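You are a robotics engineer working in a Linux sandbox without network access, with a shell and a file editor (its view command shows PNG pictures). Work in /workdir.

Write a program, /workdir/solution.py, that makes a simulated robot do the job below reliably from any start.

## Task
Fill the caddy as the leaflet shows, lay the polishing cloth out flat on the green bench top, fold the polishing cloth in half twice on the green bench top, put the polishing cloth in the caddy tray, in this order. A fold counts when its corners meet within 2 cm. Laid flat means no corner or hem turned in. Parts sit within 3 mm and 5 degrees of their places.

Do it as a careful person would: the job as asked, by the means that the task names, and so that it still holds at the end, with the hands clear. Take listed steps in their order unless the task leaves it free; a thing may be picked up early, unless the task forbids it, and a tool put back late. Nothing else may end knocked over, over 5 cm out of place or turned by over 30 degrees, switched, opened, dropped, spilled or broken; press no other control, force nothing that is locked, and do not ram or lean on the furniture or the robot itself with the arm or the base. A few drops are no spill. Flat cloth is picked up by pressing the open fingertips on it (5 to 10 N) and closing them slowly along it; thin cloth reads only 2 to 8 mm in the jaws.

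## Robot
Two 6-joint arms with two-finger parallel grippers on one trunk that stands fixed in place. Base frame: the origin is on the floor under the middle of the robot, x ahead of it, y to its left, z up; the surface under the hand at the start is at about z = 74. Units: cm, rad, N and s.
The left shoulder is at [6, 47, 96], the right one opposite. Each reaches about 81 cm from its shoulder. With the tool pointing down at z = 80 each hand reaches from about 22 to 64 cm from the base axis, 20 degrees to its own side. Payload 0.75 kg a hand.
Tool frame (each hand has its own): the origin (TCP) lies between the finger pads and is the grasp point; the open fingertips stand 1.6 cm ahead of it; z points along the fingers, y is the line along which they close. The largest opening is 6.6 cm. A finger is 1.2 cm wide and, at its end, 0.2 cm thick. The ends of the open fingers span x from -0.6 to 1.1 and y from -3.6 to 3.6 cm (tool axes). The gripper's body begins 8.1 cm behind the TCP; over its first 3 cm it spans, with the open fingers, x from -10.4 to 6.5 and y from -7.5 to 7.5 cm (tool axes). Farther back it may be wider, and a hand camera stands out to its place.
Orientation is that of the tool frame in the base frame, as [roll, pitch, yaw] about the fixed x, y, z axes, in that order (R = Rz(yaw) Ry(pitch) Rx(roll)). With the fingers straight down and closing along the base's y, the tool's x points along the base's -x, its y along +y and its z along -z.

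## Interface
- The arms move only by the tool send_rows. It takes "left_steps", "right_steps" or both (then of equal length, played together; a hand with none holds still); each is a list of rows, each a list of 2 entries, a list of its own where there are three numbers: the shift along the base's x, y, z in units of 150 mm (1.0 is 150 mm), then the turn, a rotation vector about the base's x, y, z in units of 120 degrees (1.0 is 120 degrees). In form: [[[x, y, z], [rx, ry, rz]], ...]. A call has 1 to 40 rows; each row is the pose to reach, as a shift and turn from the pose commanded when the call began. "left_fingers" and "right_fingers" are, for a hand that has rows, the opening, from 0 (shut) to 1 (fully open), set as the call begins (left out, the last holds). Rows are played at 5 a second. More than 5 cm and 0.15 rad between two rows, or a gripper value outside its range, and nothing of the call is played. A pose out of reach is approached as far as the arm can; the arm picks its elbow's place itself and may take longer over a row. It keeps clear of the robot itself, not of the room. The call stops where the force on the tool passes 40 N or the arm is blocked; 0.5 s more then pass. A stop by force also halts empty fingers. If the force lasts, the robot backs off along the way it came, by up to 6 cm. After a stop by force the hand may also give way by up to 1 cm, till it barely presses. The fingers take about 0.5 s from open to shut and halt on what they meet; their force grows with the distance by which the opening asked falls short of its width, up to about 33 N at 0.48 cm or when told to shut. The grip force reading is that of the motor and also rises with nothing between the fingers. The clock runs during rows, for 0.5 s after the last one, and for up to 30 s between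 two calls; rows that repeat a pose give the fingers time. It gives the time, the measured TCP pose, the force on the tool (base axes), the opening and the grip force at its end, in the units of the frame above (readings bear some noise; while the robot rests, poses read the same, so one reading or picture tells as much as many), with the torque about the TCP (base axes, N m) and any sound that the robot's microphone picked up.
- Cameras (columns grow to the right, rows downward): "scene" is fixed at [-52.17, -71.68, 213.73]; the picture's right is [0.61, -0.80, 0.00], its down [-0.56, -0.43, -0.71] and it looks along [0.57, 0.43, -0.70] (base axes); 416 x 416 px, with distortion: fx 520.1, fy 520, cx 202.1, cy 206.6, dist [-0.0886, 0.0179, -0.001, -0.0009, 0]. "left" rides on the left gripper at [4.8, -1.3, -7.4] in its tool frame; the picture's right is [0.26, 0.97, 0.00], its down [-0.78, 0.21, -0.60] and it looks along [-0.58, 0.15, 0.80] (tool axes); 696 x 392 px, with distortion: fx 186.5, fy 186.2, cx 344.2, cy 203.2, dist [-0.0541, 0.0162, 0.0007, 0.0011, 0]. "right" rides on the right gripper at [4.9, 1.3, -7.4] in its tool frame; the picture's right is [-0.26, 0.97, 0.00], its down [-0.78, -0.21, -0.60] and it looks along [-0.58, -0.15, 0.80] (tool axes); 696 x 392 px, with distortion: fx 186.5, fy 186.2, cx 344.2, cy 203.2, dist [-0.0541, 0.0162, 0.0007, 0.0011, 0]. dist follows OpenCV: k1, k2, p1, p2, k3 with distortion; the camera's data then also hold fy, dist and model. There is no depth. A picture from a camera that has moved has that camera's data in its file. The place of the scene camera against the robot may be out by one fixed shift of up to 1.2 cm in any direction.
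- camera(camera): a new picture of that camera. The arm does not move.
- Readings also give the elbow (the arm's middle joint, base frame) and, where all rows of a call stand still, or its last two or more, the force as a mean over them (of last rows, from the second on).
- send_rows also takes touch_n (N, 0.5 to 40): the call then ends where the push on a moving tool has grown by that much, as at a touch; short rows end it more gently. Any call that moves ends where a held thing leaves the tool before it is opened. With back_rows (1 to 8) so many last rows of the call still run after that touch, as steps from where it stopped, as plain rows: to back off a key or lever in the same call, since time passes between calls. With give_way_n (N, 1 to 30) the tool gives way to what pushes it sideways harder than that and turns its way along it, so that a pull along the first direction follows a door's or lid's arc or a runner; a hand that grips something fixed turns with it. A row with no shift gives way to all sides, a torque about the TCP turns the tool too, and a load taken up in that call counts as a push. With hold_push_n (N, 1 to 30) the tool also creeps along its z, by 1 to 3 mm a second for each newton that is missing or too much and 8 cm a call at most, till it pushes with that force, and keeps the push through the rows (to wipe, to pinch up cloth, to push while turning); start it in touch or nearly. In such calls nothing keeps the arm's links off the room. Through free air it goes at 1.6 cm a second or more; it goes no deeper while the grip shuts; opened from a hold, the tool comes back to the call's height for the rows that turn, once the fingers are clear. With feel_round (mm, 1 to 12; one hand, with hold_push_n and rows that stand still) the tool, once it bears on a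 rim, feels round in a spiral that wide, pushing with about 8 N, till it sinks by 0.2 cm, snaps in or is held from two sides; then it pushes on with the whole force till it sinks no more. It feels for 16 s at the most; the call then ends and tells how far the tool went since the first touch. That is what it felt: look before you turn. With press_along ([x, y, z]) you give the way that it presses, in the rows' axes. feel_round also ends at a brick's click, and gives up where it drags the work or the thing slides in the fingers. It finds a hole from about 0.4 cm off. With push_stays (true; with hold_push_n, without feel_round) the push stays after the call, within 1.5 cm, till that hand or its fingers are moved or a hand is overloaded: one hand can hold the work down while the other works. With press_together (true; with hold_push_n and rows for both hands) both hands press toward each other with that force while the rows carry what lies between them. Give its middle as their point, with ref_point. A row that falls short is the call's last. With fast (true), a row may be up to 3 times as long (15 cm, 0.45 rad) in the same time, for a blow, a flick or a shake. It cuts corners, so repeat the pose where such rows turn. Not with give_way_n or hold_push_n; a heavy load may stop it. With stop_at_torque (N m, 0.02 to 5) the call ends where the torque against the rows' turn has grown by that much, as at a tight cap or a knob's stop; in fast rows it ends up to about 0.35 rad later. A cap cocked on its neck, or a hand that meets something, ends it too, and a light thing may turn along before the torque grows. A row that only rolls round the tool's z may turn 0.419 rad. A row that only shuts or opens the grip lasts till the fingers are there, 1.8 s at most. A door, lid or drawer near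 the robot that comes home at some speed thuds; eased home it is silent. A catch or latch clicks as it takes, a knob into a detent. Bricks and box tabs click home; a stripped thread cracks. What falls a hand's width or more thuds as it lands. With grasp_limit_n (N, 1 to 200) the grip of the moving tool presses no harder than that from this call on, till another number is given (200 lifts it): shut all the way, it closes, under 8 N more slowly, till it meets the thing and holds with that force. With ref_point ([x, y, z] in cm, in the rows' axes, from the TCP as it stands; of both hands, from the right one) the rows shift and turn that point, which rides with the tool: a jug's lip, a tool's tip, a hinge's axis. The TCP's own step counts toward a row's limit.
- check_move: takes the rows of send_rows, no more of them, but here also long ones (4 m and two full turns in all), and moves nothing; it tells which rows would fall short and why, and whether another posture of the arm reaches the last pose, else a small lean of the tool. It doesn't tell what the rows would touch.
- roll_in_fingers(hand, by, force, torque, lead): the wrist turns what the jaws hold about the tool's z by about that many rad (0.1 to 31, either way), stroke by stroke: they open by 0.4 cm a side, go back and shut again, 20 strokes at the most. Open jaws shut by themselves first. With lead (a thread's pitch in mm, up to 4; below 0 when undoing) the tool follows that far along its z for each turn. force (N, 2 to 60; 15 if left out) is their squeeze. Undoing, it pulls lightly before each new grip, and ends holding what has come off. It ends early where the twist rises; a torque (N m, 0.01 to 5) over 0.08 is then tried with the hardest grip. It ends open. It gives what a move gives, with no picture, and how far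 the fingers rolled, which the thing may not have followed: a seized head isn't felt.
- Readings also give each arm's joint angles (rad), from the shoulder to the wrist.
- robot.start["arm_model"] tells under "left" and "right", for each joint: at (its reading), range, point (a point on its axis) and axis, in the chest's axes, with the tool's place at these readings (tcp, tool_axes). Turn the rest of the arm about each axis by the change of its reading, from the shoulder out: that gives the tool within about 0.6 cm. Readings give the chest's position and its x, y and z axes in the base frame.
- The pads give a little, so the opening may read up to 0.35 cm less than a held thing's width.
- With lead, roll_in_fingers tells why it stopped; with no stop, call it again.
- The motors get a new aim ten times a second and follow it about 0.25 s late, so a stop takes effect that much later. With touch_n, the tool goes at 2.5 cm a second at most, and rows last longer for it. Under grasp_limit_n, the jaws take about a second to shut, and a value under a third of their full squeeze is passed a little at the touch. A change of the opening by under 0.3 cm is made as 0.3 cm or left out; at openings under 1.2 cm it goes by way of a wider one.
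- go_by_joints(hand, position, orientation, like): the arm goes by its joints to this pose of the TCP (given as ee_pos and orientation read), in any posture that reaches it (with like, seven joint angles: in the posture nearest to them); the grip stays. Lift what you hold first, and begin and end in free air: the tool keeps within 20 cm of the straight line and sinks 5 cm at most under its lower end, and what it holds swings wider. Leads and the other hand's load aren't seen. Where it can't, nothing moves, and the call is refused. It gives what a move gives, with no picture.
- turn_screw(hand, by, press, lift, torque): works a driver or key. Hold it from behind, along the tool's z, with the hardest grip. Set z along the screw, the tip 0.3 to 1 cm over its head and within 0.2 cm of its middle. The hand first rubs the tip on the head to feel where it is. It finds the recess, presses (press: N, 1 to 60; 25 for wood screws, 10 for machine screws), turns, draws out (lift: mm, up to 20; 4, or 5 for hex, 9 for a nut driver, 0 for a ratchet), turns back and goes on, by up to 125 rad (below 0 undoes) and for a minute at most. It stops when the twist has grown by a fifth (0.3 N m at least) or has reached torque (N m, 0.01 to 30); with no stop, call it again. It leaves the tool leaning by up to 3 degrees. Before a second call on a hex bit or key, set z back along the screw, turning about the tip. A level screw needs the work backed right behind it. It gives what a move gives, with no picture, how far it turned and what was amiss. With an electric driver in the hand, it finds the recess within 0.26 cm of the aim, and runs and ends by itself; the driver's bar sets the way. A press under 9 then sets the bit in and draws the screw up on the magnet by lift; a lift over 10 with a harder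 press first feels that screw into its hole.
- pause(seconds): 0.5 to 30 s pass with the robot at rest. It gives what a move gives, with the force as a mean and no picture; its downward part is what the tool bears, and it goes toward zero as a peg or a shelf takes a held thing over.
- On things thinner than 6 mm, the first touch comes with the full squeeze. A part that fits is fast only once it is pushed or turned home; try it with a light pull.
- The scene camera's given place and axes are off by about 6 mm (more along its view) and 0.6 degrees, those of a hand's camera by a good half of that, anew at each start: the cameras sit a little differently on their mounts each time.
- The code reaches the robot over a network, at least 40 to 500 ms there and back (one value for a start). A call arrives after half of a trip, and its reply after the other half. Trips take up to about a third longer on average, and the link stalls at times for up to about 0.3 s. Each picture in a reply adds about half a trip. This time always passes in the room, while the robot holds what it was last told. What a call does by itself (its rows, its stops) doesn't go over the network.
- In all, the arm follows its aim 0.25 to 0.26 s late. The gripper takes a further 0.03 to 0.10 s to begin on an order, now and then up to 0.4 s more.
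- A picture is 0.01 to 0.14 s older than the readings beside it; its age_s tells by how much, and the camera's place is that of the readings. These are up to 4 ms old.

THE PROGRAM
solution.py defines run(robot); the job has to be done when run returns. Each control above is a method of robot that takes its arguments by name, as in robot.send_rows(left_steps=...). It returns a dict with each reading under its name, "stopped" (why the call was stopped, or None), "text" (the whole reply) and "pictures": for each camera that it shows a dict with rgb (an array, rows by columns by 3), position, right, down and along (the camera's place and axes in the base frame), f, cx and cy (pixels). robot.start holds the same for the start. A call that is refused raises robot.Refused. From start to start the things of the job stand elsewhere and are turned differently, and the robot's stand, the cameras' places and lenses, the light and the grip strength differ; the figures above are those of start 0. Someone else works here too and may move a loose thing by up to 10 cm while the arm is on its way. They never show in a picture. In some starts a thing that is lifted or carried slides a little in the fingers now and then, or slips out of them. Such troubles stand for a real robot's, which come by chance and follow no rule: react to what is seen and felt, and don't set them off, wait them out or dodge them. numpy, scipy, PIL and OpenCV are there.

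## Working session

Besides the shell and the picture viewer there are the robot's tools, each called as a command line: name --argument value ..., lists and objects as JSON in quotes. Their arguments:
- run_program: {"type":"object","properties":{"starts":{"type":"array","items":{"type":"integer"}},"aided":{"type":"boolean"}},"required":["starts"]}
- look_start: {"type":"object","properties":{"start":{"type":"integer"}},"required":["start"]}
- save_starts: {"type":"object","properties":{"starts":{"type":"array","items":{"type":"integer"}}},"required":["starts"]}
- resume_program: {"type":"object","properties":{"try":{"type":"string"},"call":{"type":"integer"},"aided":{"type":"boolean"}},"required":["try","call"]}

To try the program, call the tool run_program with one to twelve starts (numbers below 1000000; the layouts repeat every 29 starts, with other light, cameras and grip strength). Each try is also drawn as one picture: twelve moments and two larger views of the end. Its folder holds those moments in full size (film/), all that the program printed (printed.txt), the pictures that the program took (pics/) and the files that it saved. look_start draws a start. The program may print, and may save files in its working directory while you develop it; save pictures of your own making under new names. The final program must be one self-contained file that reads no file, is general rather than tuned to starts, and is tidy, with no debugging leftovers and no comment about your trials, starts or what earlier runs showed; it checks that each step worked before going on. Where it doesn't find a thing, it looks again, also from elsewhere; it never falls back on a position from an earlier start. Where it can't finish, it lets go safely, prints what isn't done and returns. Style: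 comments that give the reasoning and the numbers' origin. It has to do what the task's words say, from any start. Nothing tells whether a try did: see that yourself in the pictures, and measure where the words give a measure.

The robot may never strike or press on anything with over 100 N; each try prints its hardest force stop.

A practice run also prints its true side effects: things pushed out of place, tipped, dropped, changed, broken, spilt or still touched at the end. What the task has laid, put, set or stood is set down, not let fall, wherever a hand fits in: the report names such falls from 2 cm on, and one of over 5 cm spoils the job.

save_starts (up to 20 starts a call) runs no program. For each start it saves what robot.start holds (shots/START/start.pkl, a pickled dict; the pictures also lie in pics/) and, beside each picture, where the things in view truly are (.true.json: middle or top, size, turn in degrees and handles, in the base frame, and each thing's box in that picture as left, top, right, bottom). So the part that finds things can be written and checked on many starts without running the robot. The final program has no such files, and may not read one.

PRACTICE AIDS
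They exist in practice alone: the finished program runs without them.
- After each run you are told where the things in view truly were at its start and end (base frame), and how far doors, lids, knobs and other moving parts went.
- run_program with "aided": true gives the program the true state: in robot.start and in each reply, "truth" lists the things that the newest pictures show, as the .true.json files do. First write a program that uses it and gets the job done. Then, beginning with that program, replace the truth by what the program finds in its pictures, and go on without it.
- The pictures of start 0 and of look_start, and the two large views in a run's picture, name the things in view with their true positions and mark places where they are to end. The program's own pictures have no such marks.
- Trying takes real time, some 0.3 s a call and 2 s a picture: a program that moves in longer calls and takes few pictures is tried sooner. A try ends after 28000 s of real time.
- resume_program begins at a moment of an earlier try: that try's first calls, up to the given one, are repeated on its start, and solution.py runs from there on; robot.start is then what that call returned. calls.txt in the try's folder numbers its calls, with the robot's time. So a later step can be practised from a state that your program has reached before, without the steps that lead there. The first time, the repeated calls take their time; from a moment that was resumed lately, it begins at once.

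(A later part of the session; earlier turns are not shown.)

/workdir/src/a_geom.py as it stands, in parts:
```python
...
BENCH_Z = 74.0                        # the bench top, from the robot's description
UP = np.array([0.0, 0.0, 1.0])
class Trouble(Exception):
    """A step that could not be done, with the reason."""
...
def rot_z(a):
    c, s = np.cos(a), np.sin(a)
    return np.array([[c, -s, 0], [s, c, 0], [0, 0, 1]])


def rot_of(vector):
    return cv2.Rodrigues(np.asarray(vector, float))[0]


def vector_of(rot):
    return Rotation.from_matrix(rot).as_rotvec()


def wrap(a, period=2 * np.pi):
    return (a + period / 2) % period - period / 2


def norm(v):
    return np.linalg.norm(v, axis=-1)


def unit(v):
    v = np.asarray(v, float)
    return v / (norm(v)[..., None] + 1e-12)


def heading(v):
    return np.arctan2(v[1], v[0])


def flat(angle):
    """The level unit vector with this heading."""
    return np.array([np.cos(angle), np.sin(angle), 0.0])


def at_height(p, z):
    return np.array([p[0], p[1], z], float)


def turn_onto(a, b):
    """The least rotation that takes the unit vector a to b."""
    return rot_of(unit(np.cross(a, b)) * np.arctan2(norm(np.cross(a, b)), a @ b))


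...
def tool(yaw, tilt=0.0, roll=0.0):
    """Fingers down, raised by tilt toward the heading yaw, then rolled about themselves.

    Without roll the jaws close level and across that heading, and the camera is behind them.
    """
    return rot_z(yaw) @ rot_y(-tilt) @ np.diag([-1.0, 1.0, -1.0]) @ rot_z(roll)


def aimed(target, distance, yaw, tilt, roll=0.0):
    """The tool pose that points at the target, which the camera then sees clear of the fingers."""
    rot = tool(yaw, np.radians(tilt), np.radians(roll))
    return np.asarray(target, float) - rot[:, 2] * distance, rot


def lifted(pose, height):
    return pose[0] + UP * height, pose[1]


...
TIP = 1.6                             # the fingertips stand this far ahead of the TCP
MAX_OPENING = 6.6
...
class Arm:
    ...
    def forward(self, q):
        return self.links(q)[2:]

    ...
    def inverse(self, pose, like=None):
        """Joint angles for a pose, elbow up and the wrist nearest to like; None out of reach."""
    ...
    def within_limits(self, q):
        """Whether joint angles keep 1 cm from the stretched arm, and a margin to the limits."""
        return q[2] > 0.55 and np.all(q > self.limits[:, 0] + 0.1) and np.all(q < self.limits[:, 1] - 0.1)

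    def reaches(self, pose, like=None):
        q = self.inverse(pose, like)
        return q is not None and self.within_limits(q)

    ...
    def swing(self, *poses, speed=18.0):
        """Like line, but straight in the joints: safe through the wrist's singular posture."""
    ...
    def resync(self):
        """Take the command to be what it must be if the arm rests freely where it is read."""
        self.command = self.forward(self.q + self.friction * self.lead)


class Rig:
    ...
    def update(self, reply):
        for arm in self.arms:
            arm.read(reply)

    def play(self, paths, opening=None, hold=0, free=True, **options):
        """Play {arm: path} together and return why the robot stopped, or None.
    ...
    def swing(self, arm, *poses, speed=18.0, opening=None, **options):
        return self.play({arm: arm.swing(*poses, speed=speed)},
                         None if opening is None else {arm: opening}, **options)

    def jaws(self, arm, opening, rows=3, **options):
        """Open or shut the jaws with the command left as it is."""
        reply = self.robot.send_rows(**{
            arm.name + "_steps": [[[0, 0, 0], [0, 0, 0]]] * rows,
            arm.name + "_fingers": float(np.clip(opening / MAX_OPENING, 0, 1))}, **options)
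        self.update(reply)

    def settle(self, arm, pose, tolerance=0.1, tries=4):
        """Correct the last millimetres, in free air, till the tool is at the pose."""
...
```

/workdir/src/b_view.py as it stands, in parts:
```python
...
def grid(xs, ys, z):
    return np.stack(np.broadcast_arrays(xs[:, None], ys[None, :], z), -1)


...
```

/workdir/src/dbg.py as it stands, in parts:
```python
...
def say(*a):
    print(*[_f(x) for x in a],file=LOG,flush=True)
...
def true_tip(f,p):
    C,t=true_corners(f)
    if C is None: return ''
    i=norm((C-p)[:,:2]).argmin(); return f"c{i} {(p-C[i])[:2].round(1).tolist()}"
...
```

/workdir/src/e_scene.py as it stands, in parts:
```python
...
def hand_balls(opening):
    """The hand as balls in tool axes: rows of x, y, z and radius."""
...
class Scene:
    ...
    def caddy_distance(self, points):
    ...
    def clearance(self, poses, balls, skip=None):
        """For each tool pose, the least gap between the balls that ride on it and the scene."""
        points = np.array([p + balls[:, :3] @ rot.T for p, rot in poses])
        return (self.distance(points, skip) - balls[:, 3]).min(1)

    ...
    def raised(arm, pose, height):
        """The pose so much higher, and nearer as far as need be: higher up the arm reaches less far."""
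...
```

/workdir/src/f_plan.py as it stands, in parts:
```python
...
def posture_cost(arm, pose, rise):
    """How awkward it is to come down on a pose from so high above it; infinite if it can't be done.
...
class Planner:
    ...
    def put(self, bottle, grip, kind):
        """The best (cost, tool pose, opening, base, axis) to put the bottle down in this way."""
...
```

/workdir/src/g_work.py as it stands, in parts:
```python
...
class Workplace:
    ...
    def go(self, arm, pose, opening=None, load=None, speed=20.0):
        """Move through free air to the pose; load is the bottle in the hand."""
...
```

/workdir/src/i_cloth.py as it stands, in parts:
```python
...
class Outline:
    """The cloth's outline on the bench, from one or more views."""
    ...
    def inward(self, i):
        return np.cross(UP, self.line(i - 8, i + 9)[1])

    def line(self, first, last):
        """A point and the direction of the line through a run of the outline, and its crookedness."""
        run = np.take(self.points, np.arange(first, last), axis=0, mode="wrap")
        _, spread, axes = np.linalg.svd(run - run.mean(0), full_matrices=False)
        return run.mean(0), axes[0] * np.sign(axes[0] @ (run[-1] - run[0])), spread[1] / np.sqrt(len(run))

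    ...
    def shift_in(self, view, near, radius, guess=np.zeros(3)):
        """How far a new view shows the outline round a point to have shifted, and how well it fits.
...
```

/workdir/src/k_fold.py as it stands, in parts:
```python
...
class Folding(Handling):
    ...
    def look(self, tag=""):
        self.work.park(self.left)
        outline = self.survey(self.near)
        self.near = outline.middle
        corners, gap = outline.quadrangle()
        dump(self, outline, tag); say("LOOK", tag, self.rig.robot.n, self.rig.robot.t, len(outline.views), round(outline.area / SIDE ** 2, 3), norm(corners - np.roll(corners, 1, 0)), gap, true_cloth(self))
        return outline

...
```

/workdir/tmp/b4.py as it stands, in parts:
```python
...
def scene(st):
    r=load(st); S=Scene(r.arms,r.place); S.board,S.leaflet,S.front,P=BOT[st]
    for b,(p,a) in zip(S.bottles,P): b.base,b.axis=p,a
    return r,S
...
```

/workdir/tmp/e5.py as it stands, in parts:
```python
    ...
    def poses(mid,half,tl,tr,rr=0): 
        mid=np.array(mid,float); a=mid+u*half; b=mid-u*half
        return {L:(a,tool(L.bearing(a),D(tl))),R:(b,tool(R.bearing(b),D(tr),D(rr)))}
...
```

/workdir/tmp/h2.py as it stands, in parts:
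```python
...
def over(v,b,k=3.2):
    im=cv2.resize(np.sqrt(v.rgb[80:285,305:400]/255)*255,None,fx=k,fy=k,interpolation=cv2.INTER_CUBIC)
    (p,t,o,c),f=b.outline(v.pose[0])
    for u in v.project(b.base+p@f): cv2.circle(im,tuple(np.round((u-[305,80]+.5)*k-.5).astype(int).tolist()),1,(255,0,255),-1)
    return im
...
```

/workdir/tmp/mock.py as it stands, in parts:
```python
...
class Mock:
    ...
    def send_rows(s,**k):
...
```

View /workdir/tmp/v.png

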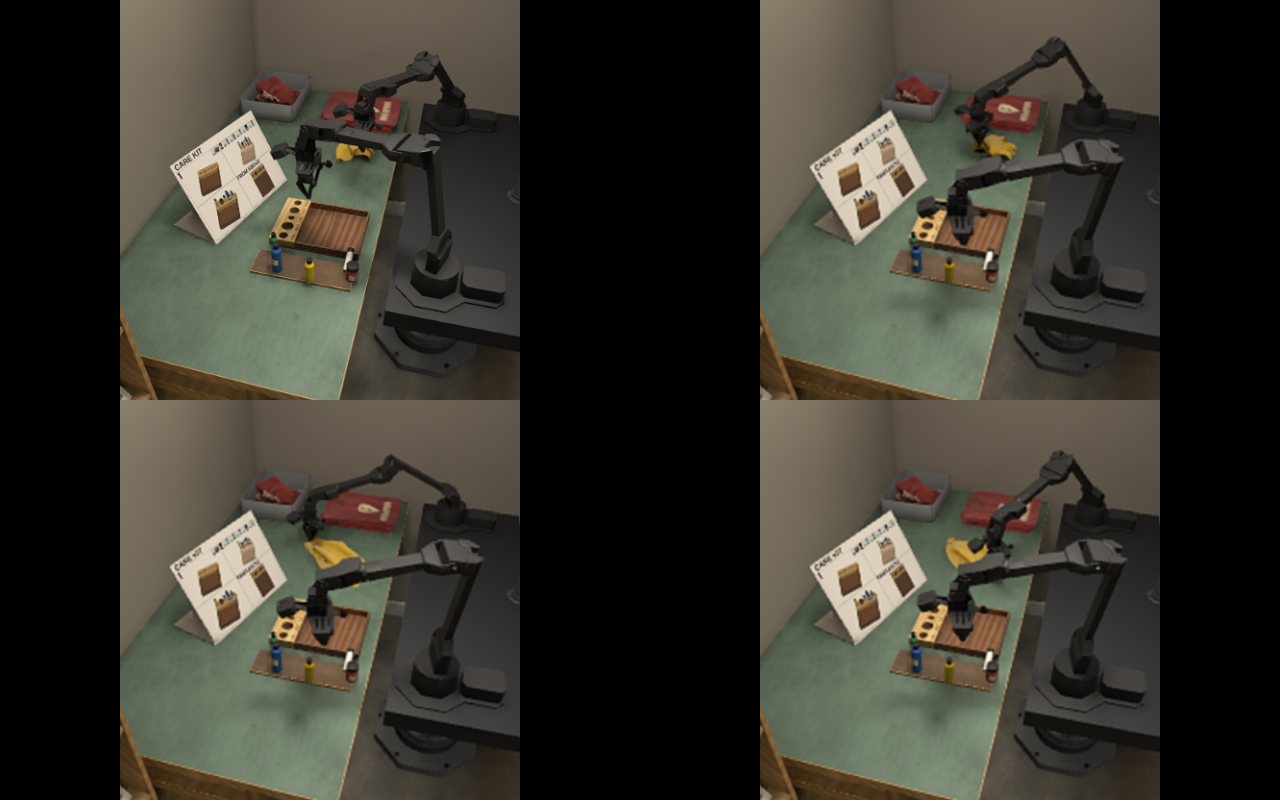

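```bash
cd /workdir && mkdir -p old && cp src/j_hands.py src/k_fold.py old/ && cat > src/j_hands.py <<'E'


# ---------------------------------------------------------------- handling the cloth

TOUCH_Z = BENCH_Z + 0.2               # of a fingertip that touches the cloth
PINCH = 4.0                           # the opening that a pinch begins with
INSET = 1.2                           # how far inside a corner the outer fingertip stands
PRESS = dict(hold_push_n=6, press_along=[0, 0, -1])       # within the 5 to 10 N that cloth asks for


def on_tips(spot, rot):
    """The tool pose whose fingertips' lowest edge is at the spot."""
    return spot - rot @ [0.25 + 0.85 * np.clip(-5 * rot[2, 0], -1, 1), 0, TIP], rot


def tips_of(pose):
    return pose[0] - on_tips(np.zeros(3), pose[1])[0]


def hands_gap(a, b):
    """The least distance between two hands at these poses."""
    balls = hand_balls(PINCH)
    one, other = (p + balls[:, :3] @ rot.T for p, rot in (a, b))
    return (norm(one[:, None] - other) - balls[:, 3] - balls[:, 3:]).min()


class Pinch:
    """One hand pinching the cloth near a point of its outline, where the cloth runs inward."""

    def __init__(self, arm, tip, inward, spot, yaw, opening):
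        self.arm, self.tip, self.inward, self.spot = arm, tip, inward, at_height(spot, TOUCH_Z)
        self.yaw, self.opening = yaw, opening
        across = flat(yaw + np.pi / 2)
        self.across = across if across @ inward > 0 else -across
        # Both fingertips have to bear on the cloth, so the hand may only tilt about the jaws' line.
        bearing = arm.bearing(spot)
        for self.tilt in np.radians(np.arange(0, 49, 4)):
            self.pose = on_tips(self.spot, tool(yaw, self.tilt * np.sign(np.cos(yaw - bearing))))
            if arm.reaches(lifted(self.pose, 6)) and arm.reaches((self.pose[0] + 0.5 * flat(bearing), self.pose[1])):
                break

    @property
    def fingers(self):
        """Where the inner and the outer fingertip stand."""
        return self.spot + np.outer([1, -1], self.across) * self.opening / 2

    def moved(self, tip, inward=None):
        """The same pinch for the cloth lying with its tip elsewhere, and perhaps turned."""
        turn = 0.0 if inward is None else heading(inward) - heading(self.inward)
        return Pinch(self.arm, tip, rot_z(turn) @ self.inward, tip + rot_z(turn) @ (self.spot - self.tip),
                     self.yaw + turn, self.opening)


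class Handling:
    """Looking at the cloth, pinching it up, carrying it and letting it go."""

    def __init__(self, work):
        self.work, self.rig, self.scene = work, work.rig, work.scene
        self.left, self.right = work.left, work.right

    def view_of(self, arm, target, distance=42):
        """A picture with the target in the middle of the part that the fingers leave free."""
        bearing = arm.bearing(target)
        target = at_height(target, BENCH_Z) - flat(bearing) * 0.07 * distance
        for tilt in (5, 15, 25, 35, 45, 55, 65):
            pose = aimed(target, distance, bearing, tilt)
            if arm.reaches(pose):
                break
        self.work.go(arm, pose, opening=0, speed=26)
        return self.rig.look(arm)

    def survey(self, near):
        """The cloth's outline, from as many views as it takes to see all of it."""
        views, targets = [], []
        elsewhere = [np.array([x, self.scene.caddy[1] + y, BENCH_Z]) for y in (-50, -28, -72) for x in (36, 56)]
        for _ in range(8):
            targets.append(at_height(near, BENCH_Z))
            views.append(self.view_of(self.right, near))
            outline = Outline(views, self.scene)
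            unseen = outline.points[outline.hidden] if outline.area > 40 else np.array(elsewhere)
            gaps = norm(unseen[:, None] - targets).min(1)
            if gaps.max(initial=0) < 5:
                break
            # Aimed beyond the hidden stretch, the next view shows what the cloth has there.
            near = unseen[gaps.argmax()] + 4 * unit(unseen[gaps.argmax()] - outline.middle) * (outline.area > 40)
        outline.views = views  # say(
        if outline.area <= 40:
            raise Trouble("the cloth was not found on the bench")
        return outline

    def rate(self, pinch, beside=None):
        """How awkward a pinch is, perhaps beside the other hand's; infinite if it can't be made."""
        cost = 0.5 * posture_cost(pinch.arm, pinch.pose, 6) + 1.5 * pinch.tilt
        if not np.isfinite(cost) or pinch.fingers[:, 0].min() < self.scene.front + 0.5:
            return np.inf
        balls = hand_balls(pinch.opening)
        gap = self.scene.clearance([lifted(pinch.pose, 0.5)], balls[balls[:, 2] < -0.9])[0]
        if gap < 0.8 or self.scene.caddy_distance(pinch.fingers).min() < 1.2:
            return np.inf
        return cost if beside is None or hands_gap(pinch.pose, beside.pose) > 2 else np.inf

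    def best_of(self, arm, tip, inward, spots, opening, beside=None, ending=None):
        """The cost and the best pinch out of (spot, the jaws' line, cost), with the hand either way round.

        ending is the tip and inward direction that the cloth is to be laid down with.
        """
        best = (np.inf, None)
        for spot, across, cost in spots:
            for side in (1, -1):
                pinch = Pinch(arm, tip, inward, spot, heading(across) + side * np.pi / 2, opening)
                total = cost + self.rate(pinch, beside)
                if total < best[0]:
                    # It has to be possible still if the cloth is found a little farther away.
                    total += min(self.rate(pinch.moved(tip + 1.5 * flat(arm.bearing(tip)))), 3.0)
                    total += self.rate(pinch.moved(*ending)) if ending else 0
                if total < best[0]:
                    best = (total, pinch)
        return best

    def at_corner(self, arm, outline, tip, inward, **options):
        """The best pinch with both fingertips on a corner, closing about along its middle line."""
        near = (tip + grid(*[np.arange(-6, 6.1, 0.2)] * 2, 0.0)).reshape(-1, 3)
        spots = [(tip + inward * (INSET + PINCH / 2), inward, 0.0)]
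        for turn in (0.4, -0.4, 0.8, -0.8):
            across = flat(heading(inward) + turn)
            depth = np.minimum(*(outline.depth(near + across * side * PINCH / 2) for side in (1, -1)))
            spots.append((near[(norm(near - tip) + 10 * np.maximum(0.8 - depth, 0)).argmin()], across, abs(turn)))
        return self.best_of(arm, tip, inward, spots, PINCH, **options)

    def at_edge(self, arm, point, inward, opening=PINCH, **options):
        """The best pinch with the outer finger beside an edge, as a wall to push all layers up against."""
        ways = [(flat(heading(inward) + turn), abs(turn)) for turn in (0, 0.4, -0.4)]
        spots = [(point + across * (opening / 2 - 0.4), across, cost) for across, cost in ways]
        return self.best_of(arm, point, inward, spots, opening, **options)

    def hover(self, pinch):
        self.work.go(pinch.arm, lifted(pinch.pose, 6), opening=pinch.opening)
        return self.rig.look(pinch.arm)

    def press(self, pinches, opened, rows, slide=0.0):
        """Bear on the bench with the jaws set to a share of their opening, and slide outward."""
        options = dict(PRESS)
        for pinch in pinches:
            shifts = np.outer(np.minimum(np.arange(1, rows + 1) / 3, 1), -slide * pinch.across) / 15
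            options[pinch.arm.name + "_steps"] = [[shift.tolist(), [0, 0, 0]] for shift in shifts]
            options[pinch.arm.name + "_fingers"] = min(opened * pinch.opening / MAX_OPENING, 1.0)
        self.rig.update(self.rig.robot.send_rows(**options))
        for pinch in pinches:
            pinch.arm.lead = np.zeros(6)
            pinch.arm.resync()
            pinch.arm.goal = pinch.arm.pose

    def bear_down(self, pinches, opened):
        """Press till the fingertips sink no more."""
        for _ in range(3):
            heights = [pinch.arm.pose[0][2] for pinch in pinches]
            self.press(pinches, opened, 6)
            if all(p.arm.force[2] > 6 or p.arm.pose[0][2] > z - 0.1 for p, z in zip(pinches, heights)):
                break
        say("  pressed", [(tips_of(p.arm.pose) - p.spot, p.arm.force[2]) for p in pinches])

    def lines(self, ways, speed, **options):
        """Straight moves of the hands in step, as {arm: [poses]}."""
        return self.rig.play({arm: arm.line(*poses, speed=speed) for arm, poses in ways.items()}, **options)

    def pinch_up(self, *pinches):
        """Press the open fingertips on the cloth, shut them along it and tell whether they hold it."""
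        if not all(np.isfinite(posture_cost(p.arm, p.pose, 0)) for p in pinches):
            raise Trouble("the cloth is out of reach")
        self.lines({p.arm: [lifted(p.pose, 0.5)] for p in pinches}, 9, hold=1)
        for pinch in pinches:
            self.rig.settle(pinch.arm, lifted(pinch.pose, 0.5), 0.25, 2)
        self.bear_down(pinches, 1)
        self.press(pinches, 0, 5)
        for _ in range(6):            # the jaws may creep shut for some seconds
            before = [pinch.arm.width for pinch in pinches]
            self.press(pinches, 0, 2)
            if all(width - p.arm.width < 0.03 and p.arm.grip > 6 for p, width in zip(pinches, before)):
                break
        say("  shut", [(tips_of(p.arm.pose) - p.spot, p.arm.width, p.arm.grip) for p in pinches])
        self.lines({p.arm: [lifted(p.pose, 2.2)] for p in pinches}, 6, hold=1)
        say("  up", [p.arm.width for p in pinches], self.rig.robot.t)
        return all(self.holds(pinch.arm) for pinch in pinches)

    def take(self, pinch, outline, radius=5.0):
        """Make a pinch where the hand's own camera shows its place to be, and return it."""
        planned = pinch
        for _ in range(3):
            shift, fit = outline.shift_in(self.hover(pinch), planned.tip, radius, pinch.tip - planned.tip)
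            pinch = planned.moved(planned.tip + shift)
            say("  hover", pinch.arm.name, self.rig.robot.n, shift[:2], fit, "yaw", np.degrees([pinch.yaw, pinch.tilt, heading(pinch.across) - heading(pinch.inward)]).round(), true_tip(self, pinch.tip))
            if fit < 0.3:
                raise Trouble("the cloth is not where it was")
            if self.pinch_up(pinch):
                return pinch
        raise Trouble("the cloth couldn't be pinched up")

    @staticmethod
    def holds(arm):
        """Empty jaws read 0.00 and one layer of the cloth 0.06 cm."""
        return 0.03 < arm.width < 2.5

    @staticmethod
    def holding(arm, spot, yaw):
        """Joint angles that bring the fingertips to the spot, tilted no more than the reach asks."""
        bearing = arm.bearing(spot)
        upright = tool(bearing + np.clip(wrap(yaw - bearing), -2.5, 2.5))
        best = (np.inf, None)
        for tilt in np.radians(np.arange(0, 90, 3)):
            pose = on_tips(spot, rot_of(np.cross(flat(bearing), UP) * tilt) @ upright)
            q = arm.inverse(pose)
            if q is not None and arm.within_limits(q):
                best = min(best, (tilt + 4 * max(0.7 - q[2], 0) + 4 * max(0.35 - q[4], 0), q), key=lambda b: b[0])
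        if best[1] is None:
            raise Trouble(f"the {arm.name} hand can't reach {np.round(spot)}")
        return best[1]

    def carry(self, ways, speed=14.0, hold=1):
        """Lead the hands in step along {arm: [(fingertips' spot, heading), ...]}."""
        qs = {}
        for arm, way in ways.items():
            rot = arm.pose[1]
            yaw = heading(turn_onto(rot[:, 2], -UP) @ rot[:, 1]) - np.pi / 2
            keys = np.array([[*spot, arm.bearing(spot) + wrap(turn - arm.bearing(spot))]
                             for spot, turn in [(tips_of(arm.pose), yaw), *way]])
            dense = np.vstack([np.linspace(a, b, 6)[1:] for a, b in zip(keys, keys[1:])])
            qs[arm] = np.array([arm.angles] + [self.holding(arm, key[:3], key[3]) for key in dense])
        spans = [[max(norm(b[0] - a[0]) / (speed / 5), norm(vector_of(b[1] @ a[1].T)) / 0.11, 1e-6)
                  for a, b in zip(map(arm.forward, q), map(arm.forward, q[1:]))] for arm, q in qs.items()]
        ends = np.r_[0, np.cumsum(np.max(spans, axis=0))]
        shares = np.pad(np.linspace(0, ends[-1], int(ends[-1]) + 2), (3, 4), "edge")
        # Averaged over a second, the hanging cloth's period, the way doesn't set it swinging.
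        stopped = self.rig.play({arm: np.array([np.convolve(np.interp(shares, ends, column), [0.2] * 5, "valid")
                                                for column in q.T]).T for arm, q in qs.items()}, hold=hold)
        if stopped: say("  carry stopped", stopped, [(a.pose[0], a.q, a.force) for a in ways])
        if stopped and any(norm(arm.pose[0] - arm.forward(q[-1])[0]) > 1.5 for arm, q in qs.items()):
            raise Trouble(f"the hands were stopped: {stopped}")
        if not all(self.holds(arm) for arm in ways):
            raise Trouble("the cloth has slipped out")

    def undo(self, *pinches):
        """Set pinches down where they belong and open them while pressing, which draws the pleat out.

        The shut jaws hold the cloth where the inner fingertip took it, so that one is to stay put.
        """
        shut = [pinch.moved(pinch.tip + pinch.fingers[0] - pinch.spot) for pinch in pinches]
        if not all(np.isfinite(posture_cost(p.arm, p.pose, 0)) for p in shut):
            raise Trouble("the cloth can't be set down there")
        self.lines({p.arm: [lifted(p.pose, 0.4)] for p in shut}, 5, hold=1)
        self.bear_down(shut, 0)
        self.press(shut, 1.1, 5, slide=0.5 + shut[0].opening / 2)
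        say("  undone", [(tips_of(p.arm.pose) - p.spot, p.arm.width) for p in pinches])
        self.lines({p.arm: [self.scene.raised(p.arm, p.arm.pose, 7)] for p in shut}, 10)

    def release(self, outwards, opening=2.4):
        """Open {arm: direction} and draw back that way, which lays the pinched fold over."""
        for arm in outwards:
            self.rig.jaws(arm, opening)
        self.rig.play({arm: arm.swing(*[self.scene.raised(arm, (arm.goal[0] + way * out, arm.goal[1]), up)
                                        for out, up in ((2.5, 0.1), (4.0, 0.6), (4.0, 7))], speed=8)
                       for arm, way in outwards.items()})
E
sed -n 60,240p old/k_fold.py
```

```text
    def spread_more(self, outline, unrest):
        """Make the move that promises to lay the cloth out best; unrest varies the choice."""
        tips = outline.corners()[:6]
        options = []
        if outline.area > 0.35 * SIDE ** 2:
            for cost, first, second in sorted(self.pairs(outline, tips), key=lambda pair: pair[0])[:14]:
                line = heading(second[0] - first[0])      # the hands' long sides had best point apart
                left = self.best_pinch(self.left, outline, *first, toward=line + np.pi)
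                right = self.best_pinch(self.right, outline, *second, toward=line) if left[1] else left
                if right[1] and right[1].spot[1] < left[1].spot[1] + 3:
                    options.append((cost + 0.5 * (left[0] + right[0]), [left[1], right[1]]))
        for doubt, tip, inward, _ in tips:
            cost, pinch = self.best_pinch(self.right, outline, tip, inward)
            if pinch:
                options.append((5.5 + 0.5 * (doubt + cost), [pinch]))
        if not options:
            raise Trouble("no hand reaches the cloth")
        cost, pinches = min(options, key=lambda option: option[0] + unrest * self.random.random())
        say(" choice", cost, [(p.arm.name, p.tip[:2], true_tip(self, p.tip)) for p in pinches], sorted(round(float(o[0]), 1) for o in options)[:5])
        if len(pinches) == 2:
            self.lay_from_both(*pinches, self.take_both(*pinches, outline))
        else:
            self.take(pinches[0], outline)
            self.draw_out(pinches[0])

    def draw_out(self, pinch):
        """Let the cloth hang from the right hand and draw it out along the bench.

        The lowest point is always a corner, and it comes to lie free where the left hand reaches.
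        """
        arm, way, length = self.right, flat(np.radians(-50)), SIDE * np.sqrt(2) - 4
        start = self.spot(34, 2, 0)
        yaw = pinch.yaw_for(-way, False)
        yaw = min((yaw, yaw + np.pi), key=lambda turn: abs(wrap(turn - arm.bearing(start))))
        self.carry({arm: [(at_height(0.7 * pinch.spot + 0.3 * start, BENCH_Z + 27), pinch.yaw), (start + UP * (length + 3), yaw)]}, 20, hold=5)
        self.carry({arm: [(start + way * along + UP * up, yaw)
                          for along, up in ((1, length - 1), (length - 3, 3), (length, 1.2))]}, 14)
        self.release({arm: way})
        self.near = start + way * 18

    def take_both(self, left, right, outline):
        """Pinch with both hands; returns how far apart they hold the cloth taut."""
        span = norm(left.fingers[:, None] - right.fingers).min() - 0.3
        self.take(left, outline)
        # Some slack, for the right hand's pinch to drag the cloth with.
        self.carry({self.left: [(at_height(left.spot + 2.5 * unit(right.spot - left.spot), BENCH_Z + 2.2), left.yaw)]}, 6)
        self.take(right, outline)
        return span

    def lay_from_both(self, left, right, span):
        """Let the cloth hang taut between the hands and draw it out toward the robot."""
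        line, goal = unit(right.tip - left.tip), flat(-np.pi / 2)
        turn = wrap(heading(goal) - heading(line))
        flipped = np.cross(line, left.inward + right.inward)[2] < 0
        inwards = [rot_z(turn) @ (mirrored(p.inward, np.cross(UP, line)) if flipped else p.inward) for p in (left, right)]
        yaws = [p.yaw_for(inward, flipped) for p, inward in zip((left, right), inwards)]

        def ways(*stations):
            return {p.arm: [(self.spot(x, 3 + across, height), yaw) for x, height in stations]
                    for p, across, yaw in zip((left, right), (0, span), yaws)}

        middle, near, length = (left.spot + right.spot) / 2, NEAR_X + 3, SIDE - 3
        hang = ways((near + length + 2, length + 4))
        for pinch, side, yaw in zip((left, right), (-1, 1), yaws):
            # The line between the hands turns on the way up, at the same length.
            hang[pinch.arm][:0] = [
                (at_height(middle + (self.spot(48, 3 + span / 2, 0) - middle) * share + side * rot_z(turn * share) @ line * span / 2,
                           BENCH_Z + height), pinch.yaw + (yaw - pinch.yaw) * share)
                for share, height in ((0, 8), (0.15, 18), (0.55, 28), (1, length + 4))]
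        self.carry(hang, 16, hold=5)
        say("  hang", span, flipped, np.degrees(yaws).round(), true_cloth(self))  # say(
        self.carry(ways((near + length + 1.5, length + 0.5), (near + 3.5, 2), (near, 1)), 11)
        say("  laid", true_cloth(self))  # say(
        self.release({p.arm: -inward for p, inward in zip((left, right), inwards)})
        self.near = self.spot(NEAR_X + 10, SIDE / 2, 0)

    def spread(self):
        """Lay the cloth out flat; returns its outline and the pinches for its near corners."""
        for attempt in range(10):
            outline = self.look("spread")
            corners = self.measures(outline, SIDE, SIDE)
            if corners is not None:
                pinches = [self.best_pinch(arm, outline, corners[i], unit(corners[i + 2] - corners[i]), (0,), toward)[1]
                           for arm, i, toward in ((self.left, 0, np.radians(-135)), (self.right, 1, np.radians(135)))]
                if all(pinches):
                    return outline, corners, pinches
            try:
                self.spread_more(outline, 0.3 * max(attempt - 2, 0))
            except Trouble as trouble:
                say("TROUBLE", trouble); abort_check()
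                self.let_go()
        raise Trouble("the cloth was not laid out flat")

    def let_go(self):
        """After a mishap: lower what is still held onto the bench, open the jaws and rise."""
        for arm in self.rig.arms:
            if self.holds(arm) and arm.grip > 1.5:
                p = arm.pose[0]
                spot = np.array([np.clip(p[0], 33, 48), min(p[1], self.edge - 6), BENCH_Z + 3])
                try:
                    self.carry({arm: [(at_height(spot, max(p[2] - TIP, spot[2])), arm.bearing(spot)), (spot, arm.bearing(spot))]})
                except Trouble:
                    pass
            self.rig.jaws(arm, 4.0)
            if arm.pose[0][2] < ABOVE_ALL:
                self.rig.swing(arm, self.scene.raised(arm, arm.pose, ABOVE_ALL - arm.pose[0][2]), speed=12)

    def fold_once(self, outline, corners, pinches):
        """Both hands bring the near corners onto the far ones.

        The left hand can't reach the far corner where it lies, past the bottles, so the cloth is
        first drawn nearer by the lifted corners.
        """
        span, half = self.take_both(*pinches, outline), SIDE / 2 - 3
        sides = [(SIDE - span) / 2, (SIDE + span) / 2]
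        inwards = [flat(np.radians(-135)), flat(np.radians(135))]
        yaws = [p.yaw_for(inward, True) for p, inward in zip(pinches, inwards)]

        def ways(*stations):
            return {p.arm: [(self.spot(x, across, height), p.yaw + (yaw - p.yaw) * share) for x, height, share in stations]
                    for p, across, yaw in zip(pinches, sides, yaws)}

        self.carry(ways((NEAR_X + 1, 5, 0), (NEAR_X - 1.5, half + 0.5, 0.2)), 8)
        say("  drawn", true_cloth(self))  # say(
        fold = NEAR_X + 3.8
        self.carry(ways((fold, half - 1, 0.6), (fold + 0.55 * half, 0.62 * half, 1)), 8, hold=2)
        say("  over", true_cloth(self))  # say(
        targets = []
        for pinch, corner, across in zip(pinches, corners[[3, 2]], (0, SIDE)):
            guess = (self.spot(fold + SIDE / 2, across, 0) - corner) * [1, 1, 0]
            shift, fit = outline.shift_in(self.rig.look(pinch.arm), corner, 3.5, guess)
            say("  far corner", self.rig.robot.n, (shift - guess)[:2], fit, true_tip(self, corner + shift))
            targets.append(corner + (shift if fit > 0.6 else guess))
        middle, line = np.mean(targets, axis=0), unit(targets[1] - targets[0])
        back = np.cross(line, UP)
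        self.carry({p.arm: [(at_height(middle + line * side * span / 2 + back * short, BENCH_Z + height), yaw)
                            for short, height in ((4.5, 3.5), (2.8, 1.2))]
                    for p, side, yaw in zip(pinches, (-1, 1), yaws)}, 6)
        say("  placed", true_cloth(self))  # say(
        self.release({p.arm: -inward for p, inward in zip(pinches, inwards)})
        self.near = middle + back * SIDE / 4

    def fold_again(self, outline, corners):
        """The right hand brings the right end, both its layers, onto the left end."""
        arm, half = self.right, SIDE / 2 - PINCH
        start, end = (corners[1] + corners[2]) / 2, (corners[0] + corners[3]) / 2
        way = unit(end - start)
        pinch = self.best_pinch(arm, outline, start, way, (0,), 0.0)[1]
        if not pinch:
            raise Trouble("the right hand can't reach the cloth's end")
        self.take(pinch, outline, 10.0)
        middle = at_height((start + end) / 2 - way * 2, BENCH_Z)
        self.carry({arm: [(middle + 0.9 * half * (UP * np.sin(a) - way * np.cos(a)), pinch.yaw) for a in np.radians([35, 65, 90, 110])]}, 8, hold=2)
        shift, fit = outline.shift_in(self.rig.look(arm), end + way * 4, 10.0, -2 * way)
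        say("  end", self.rig.robot.n, shift[:2], fit, true_cloth(self))
        end = at_height(end + (shift if fit > 0.6 else -2 * way), BENCH_Z)
        self.carry({arm: [(end - way * short + UP * height, pinch.yaw) for short, height in ((7.5, 6), (5, 3), (PINCH - 0.3, 1.4))]}, 6)
        say("  placed", true_cloth(self))  # say(
        self.release({arm: way})
        self.near = end - way * SIDE / 4

    def put_in_tray(self, outline, corners):
        """The left hand takes the folded cloth by its open end and lays it into the tray."""
        arm, length = self.left, SIDE / 2 - PINCH
        start = (corners[0] + corners[3]) / 2
        inward = unit((corners[1] + corners[2]) / 2 - start)
        pinch = self.best_pinch(arm, outline, start, inward, (0,), 0.0, 5.0)[1]
        if not pinch:
            raise Trouble("the left hand can't reach the folded cloth")
        self.work.park(self.right)
        self.take(pinch, outline, 10.0)
        way = flat(self.scene.caddy[2] + np.pi / 2)
        yaw = pinch.yaw_for(-way, False)
        first = in_caddy(self.scene.caddy, (TRAY_X, -SIDE / 4 - 0.5, CADDY_FLOOR))
        high = length + CADDY_TOP + 3
        self.carry({arm: [(at_height(pinch.spot + inward * 5, BENCH_Z + high), yaw), (first + UP * high, yaw)]}, 8, hold=4)
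        say("  over tray", true_cloth(self)); self.rig.look()  # say(
        self.carry({arm: [(first + way * along + UP * up, yaw) for along, up in ((0, length + 0.5), (length - 2, 2.5), (length, 1.4))]}, 7)
        say("  placed", true_cloth(self))  # say(
        self.release({arm: 0.3 * way})
```

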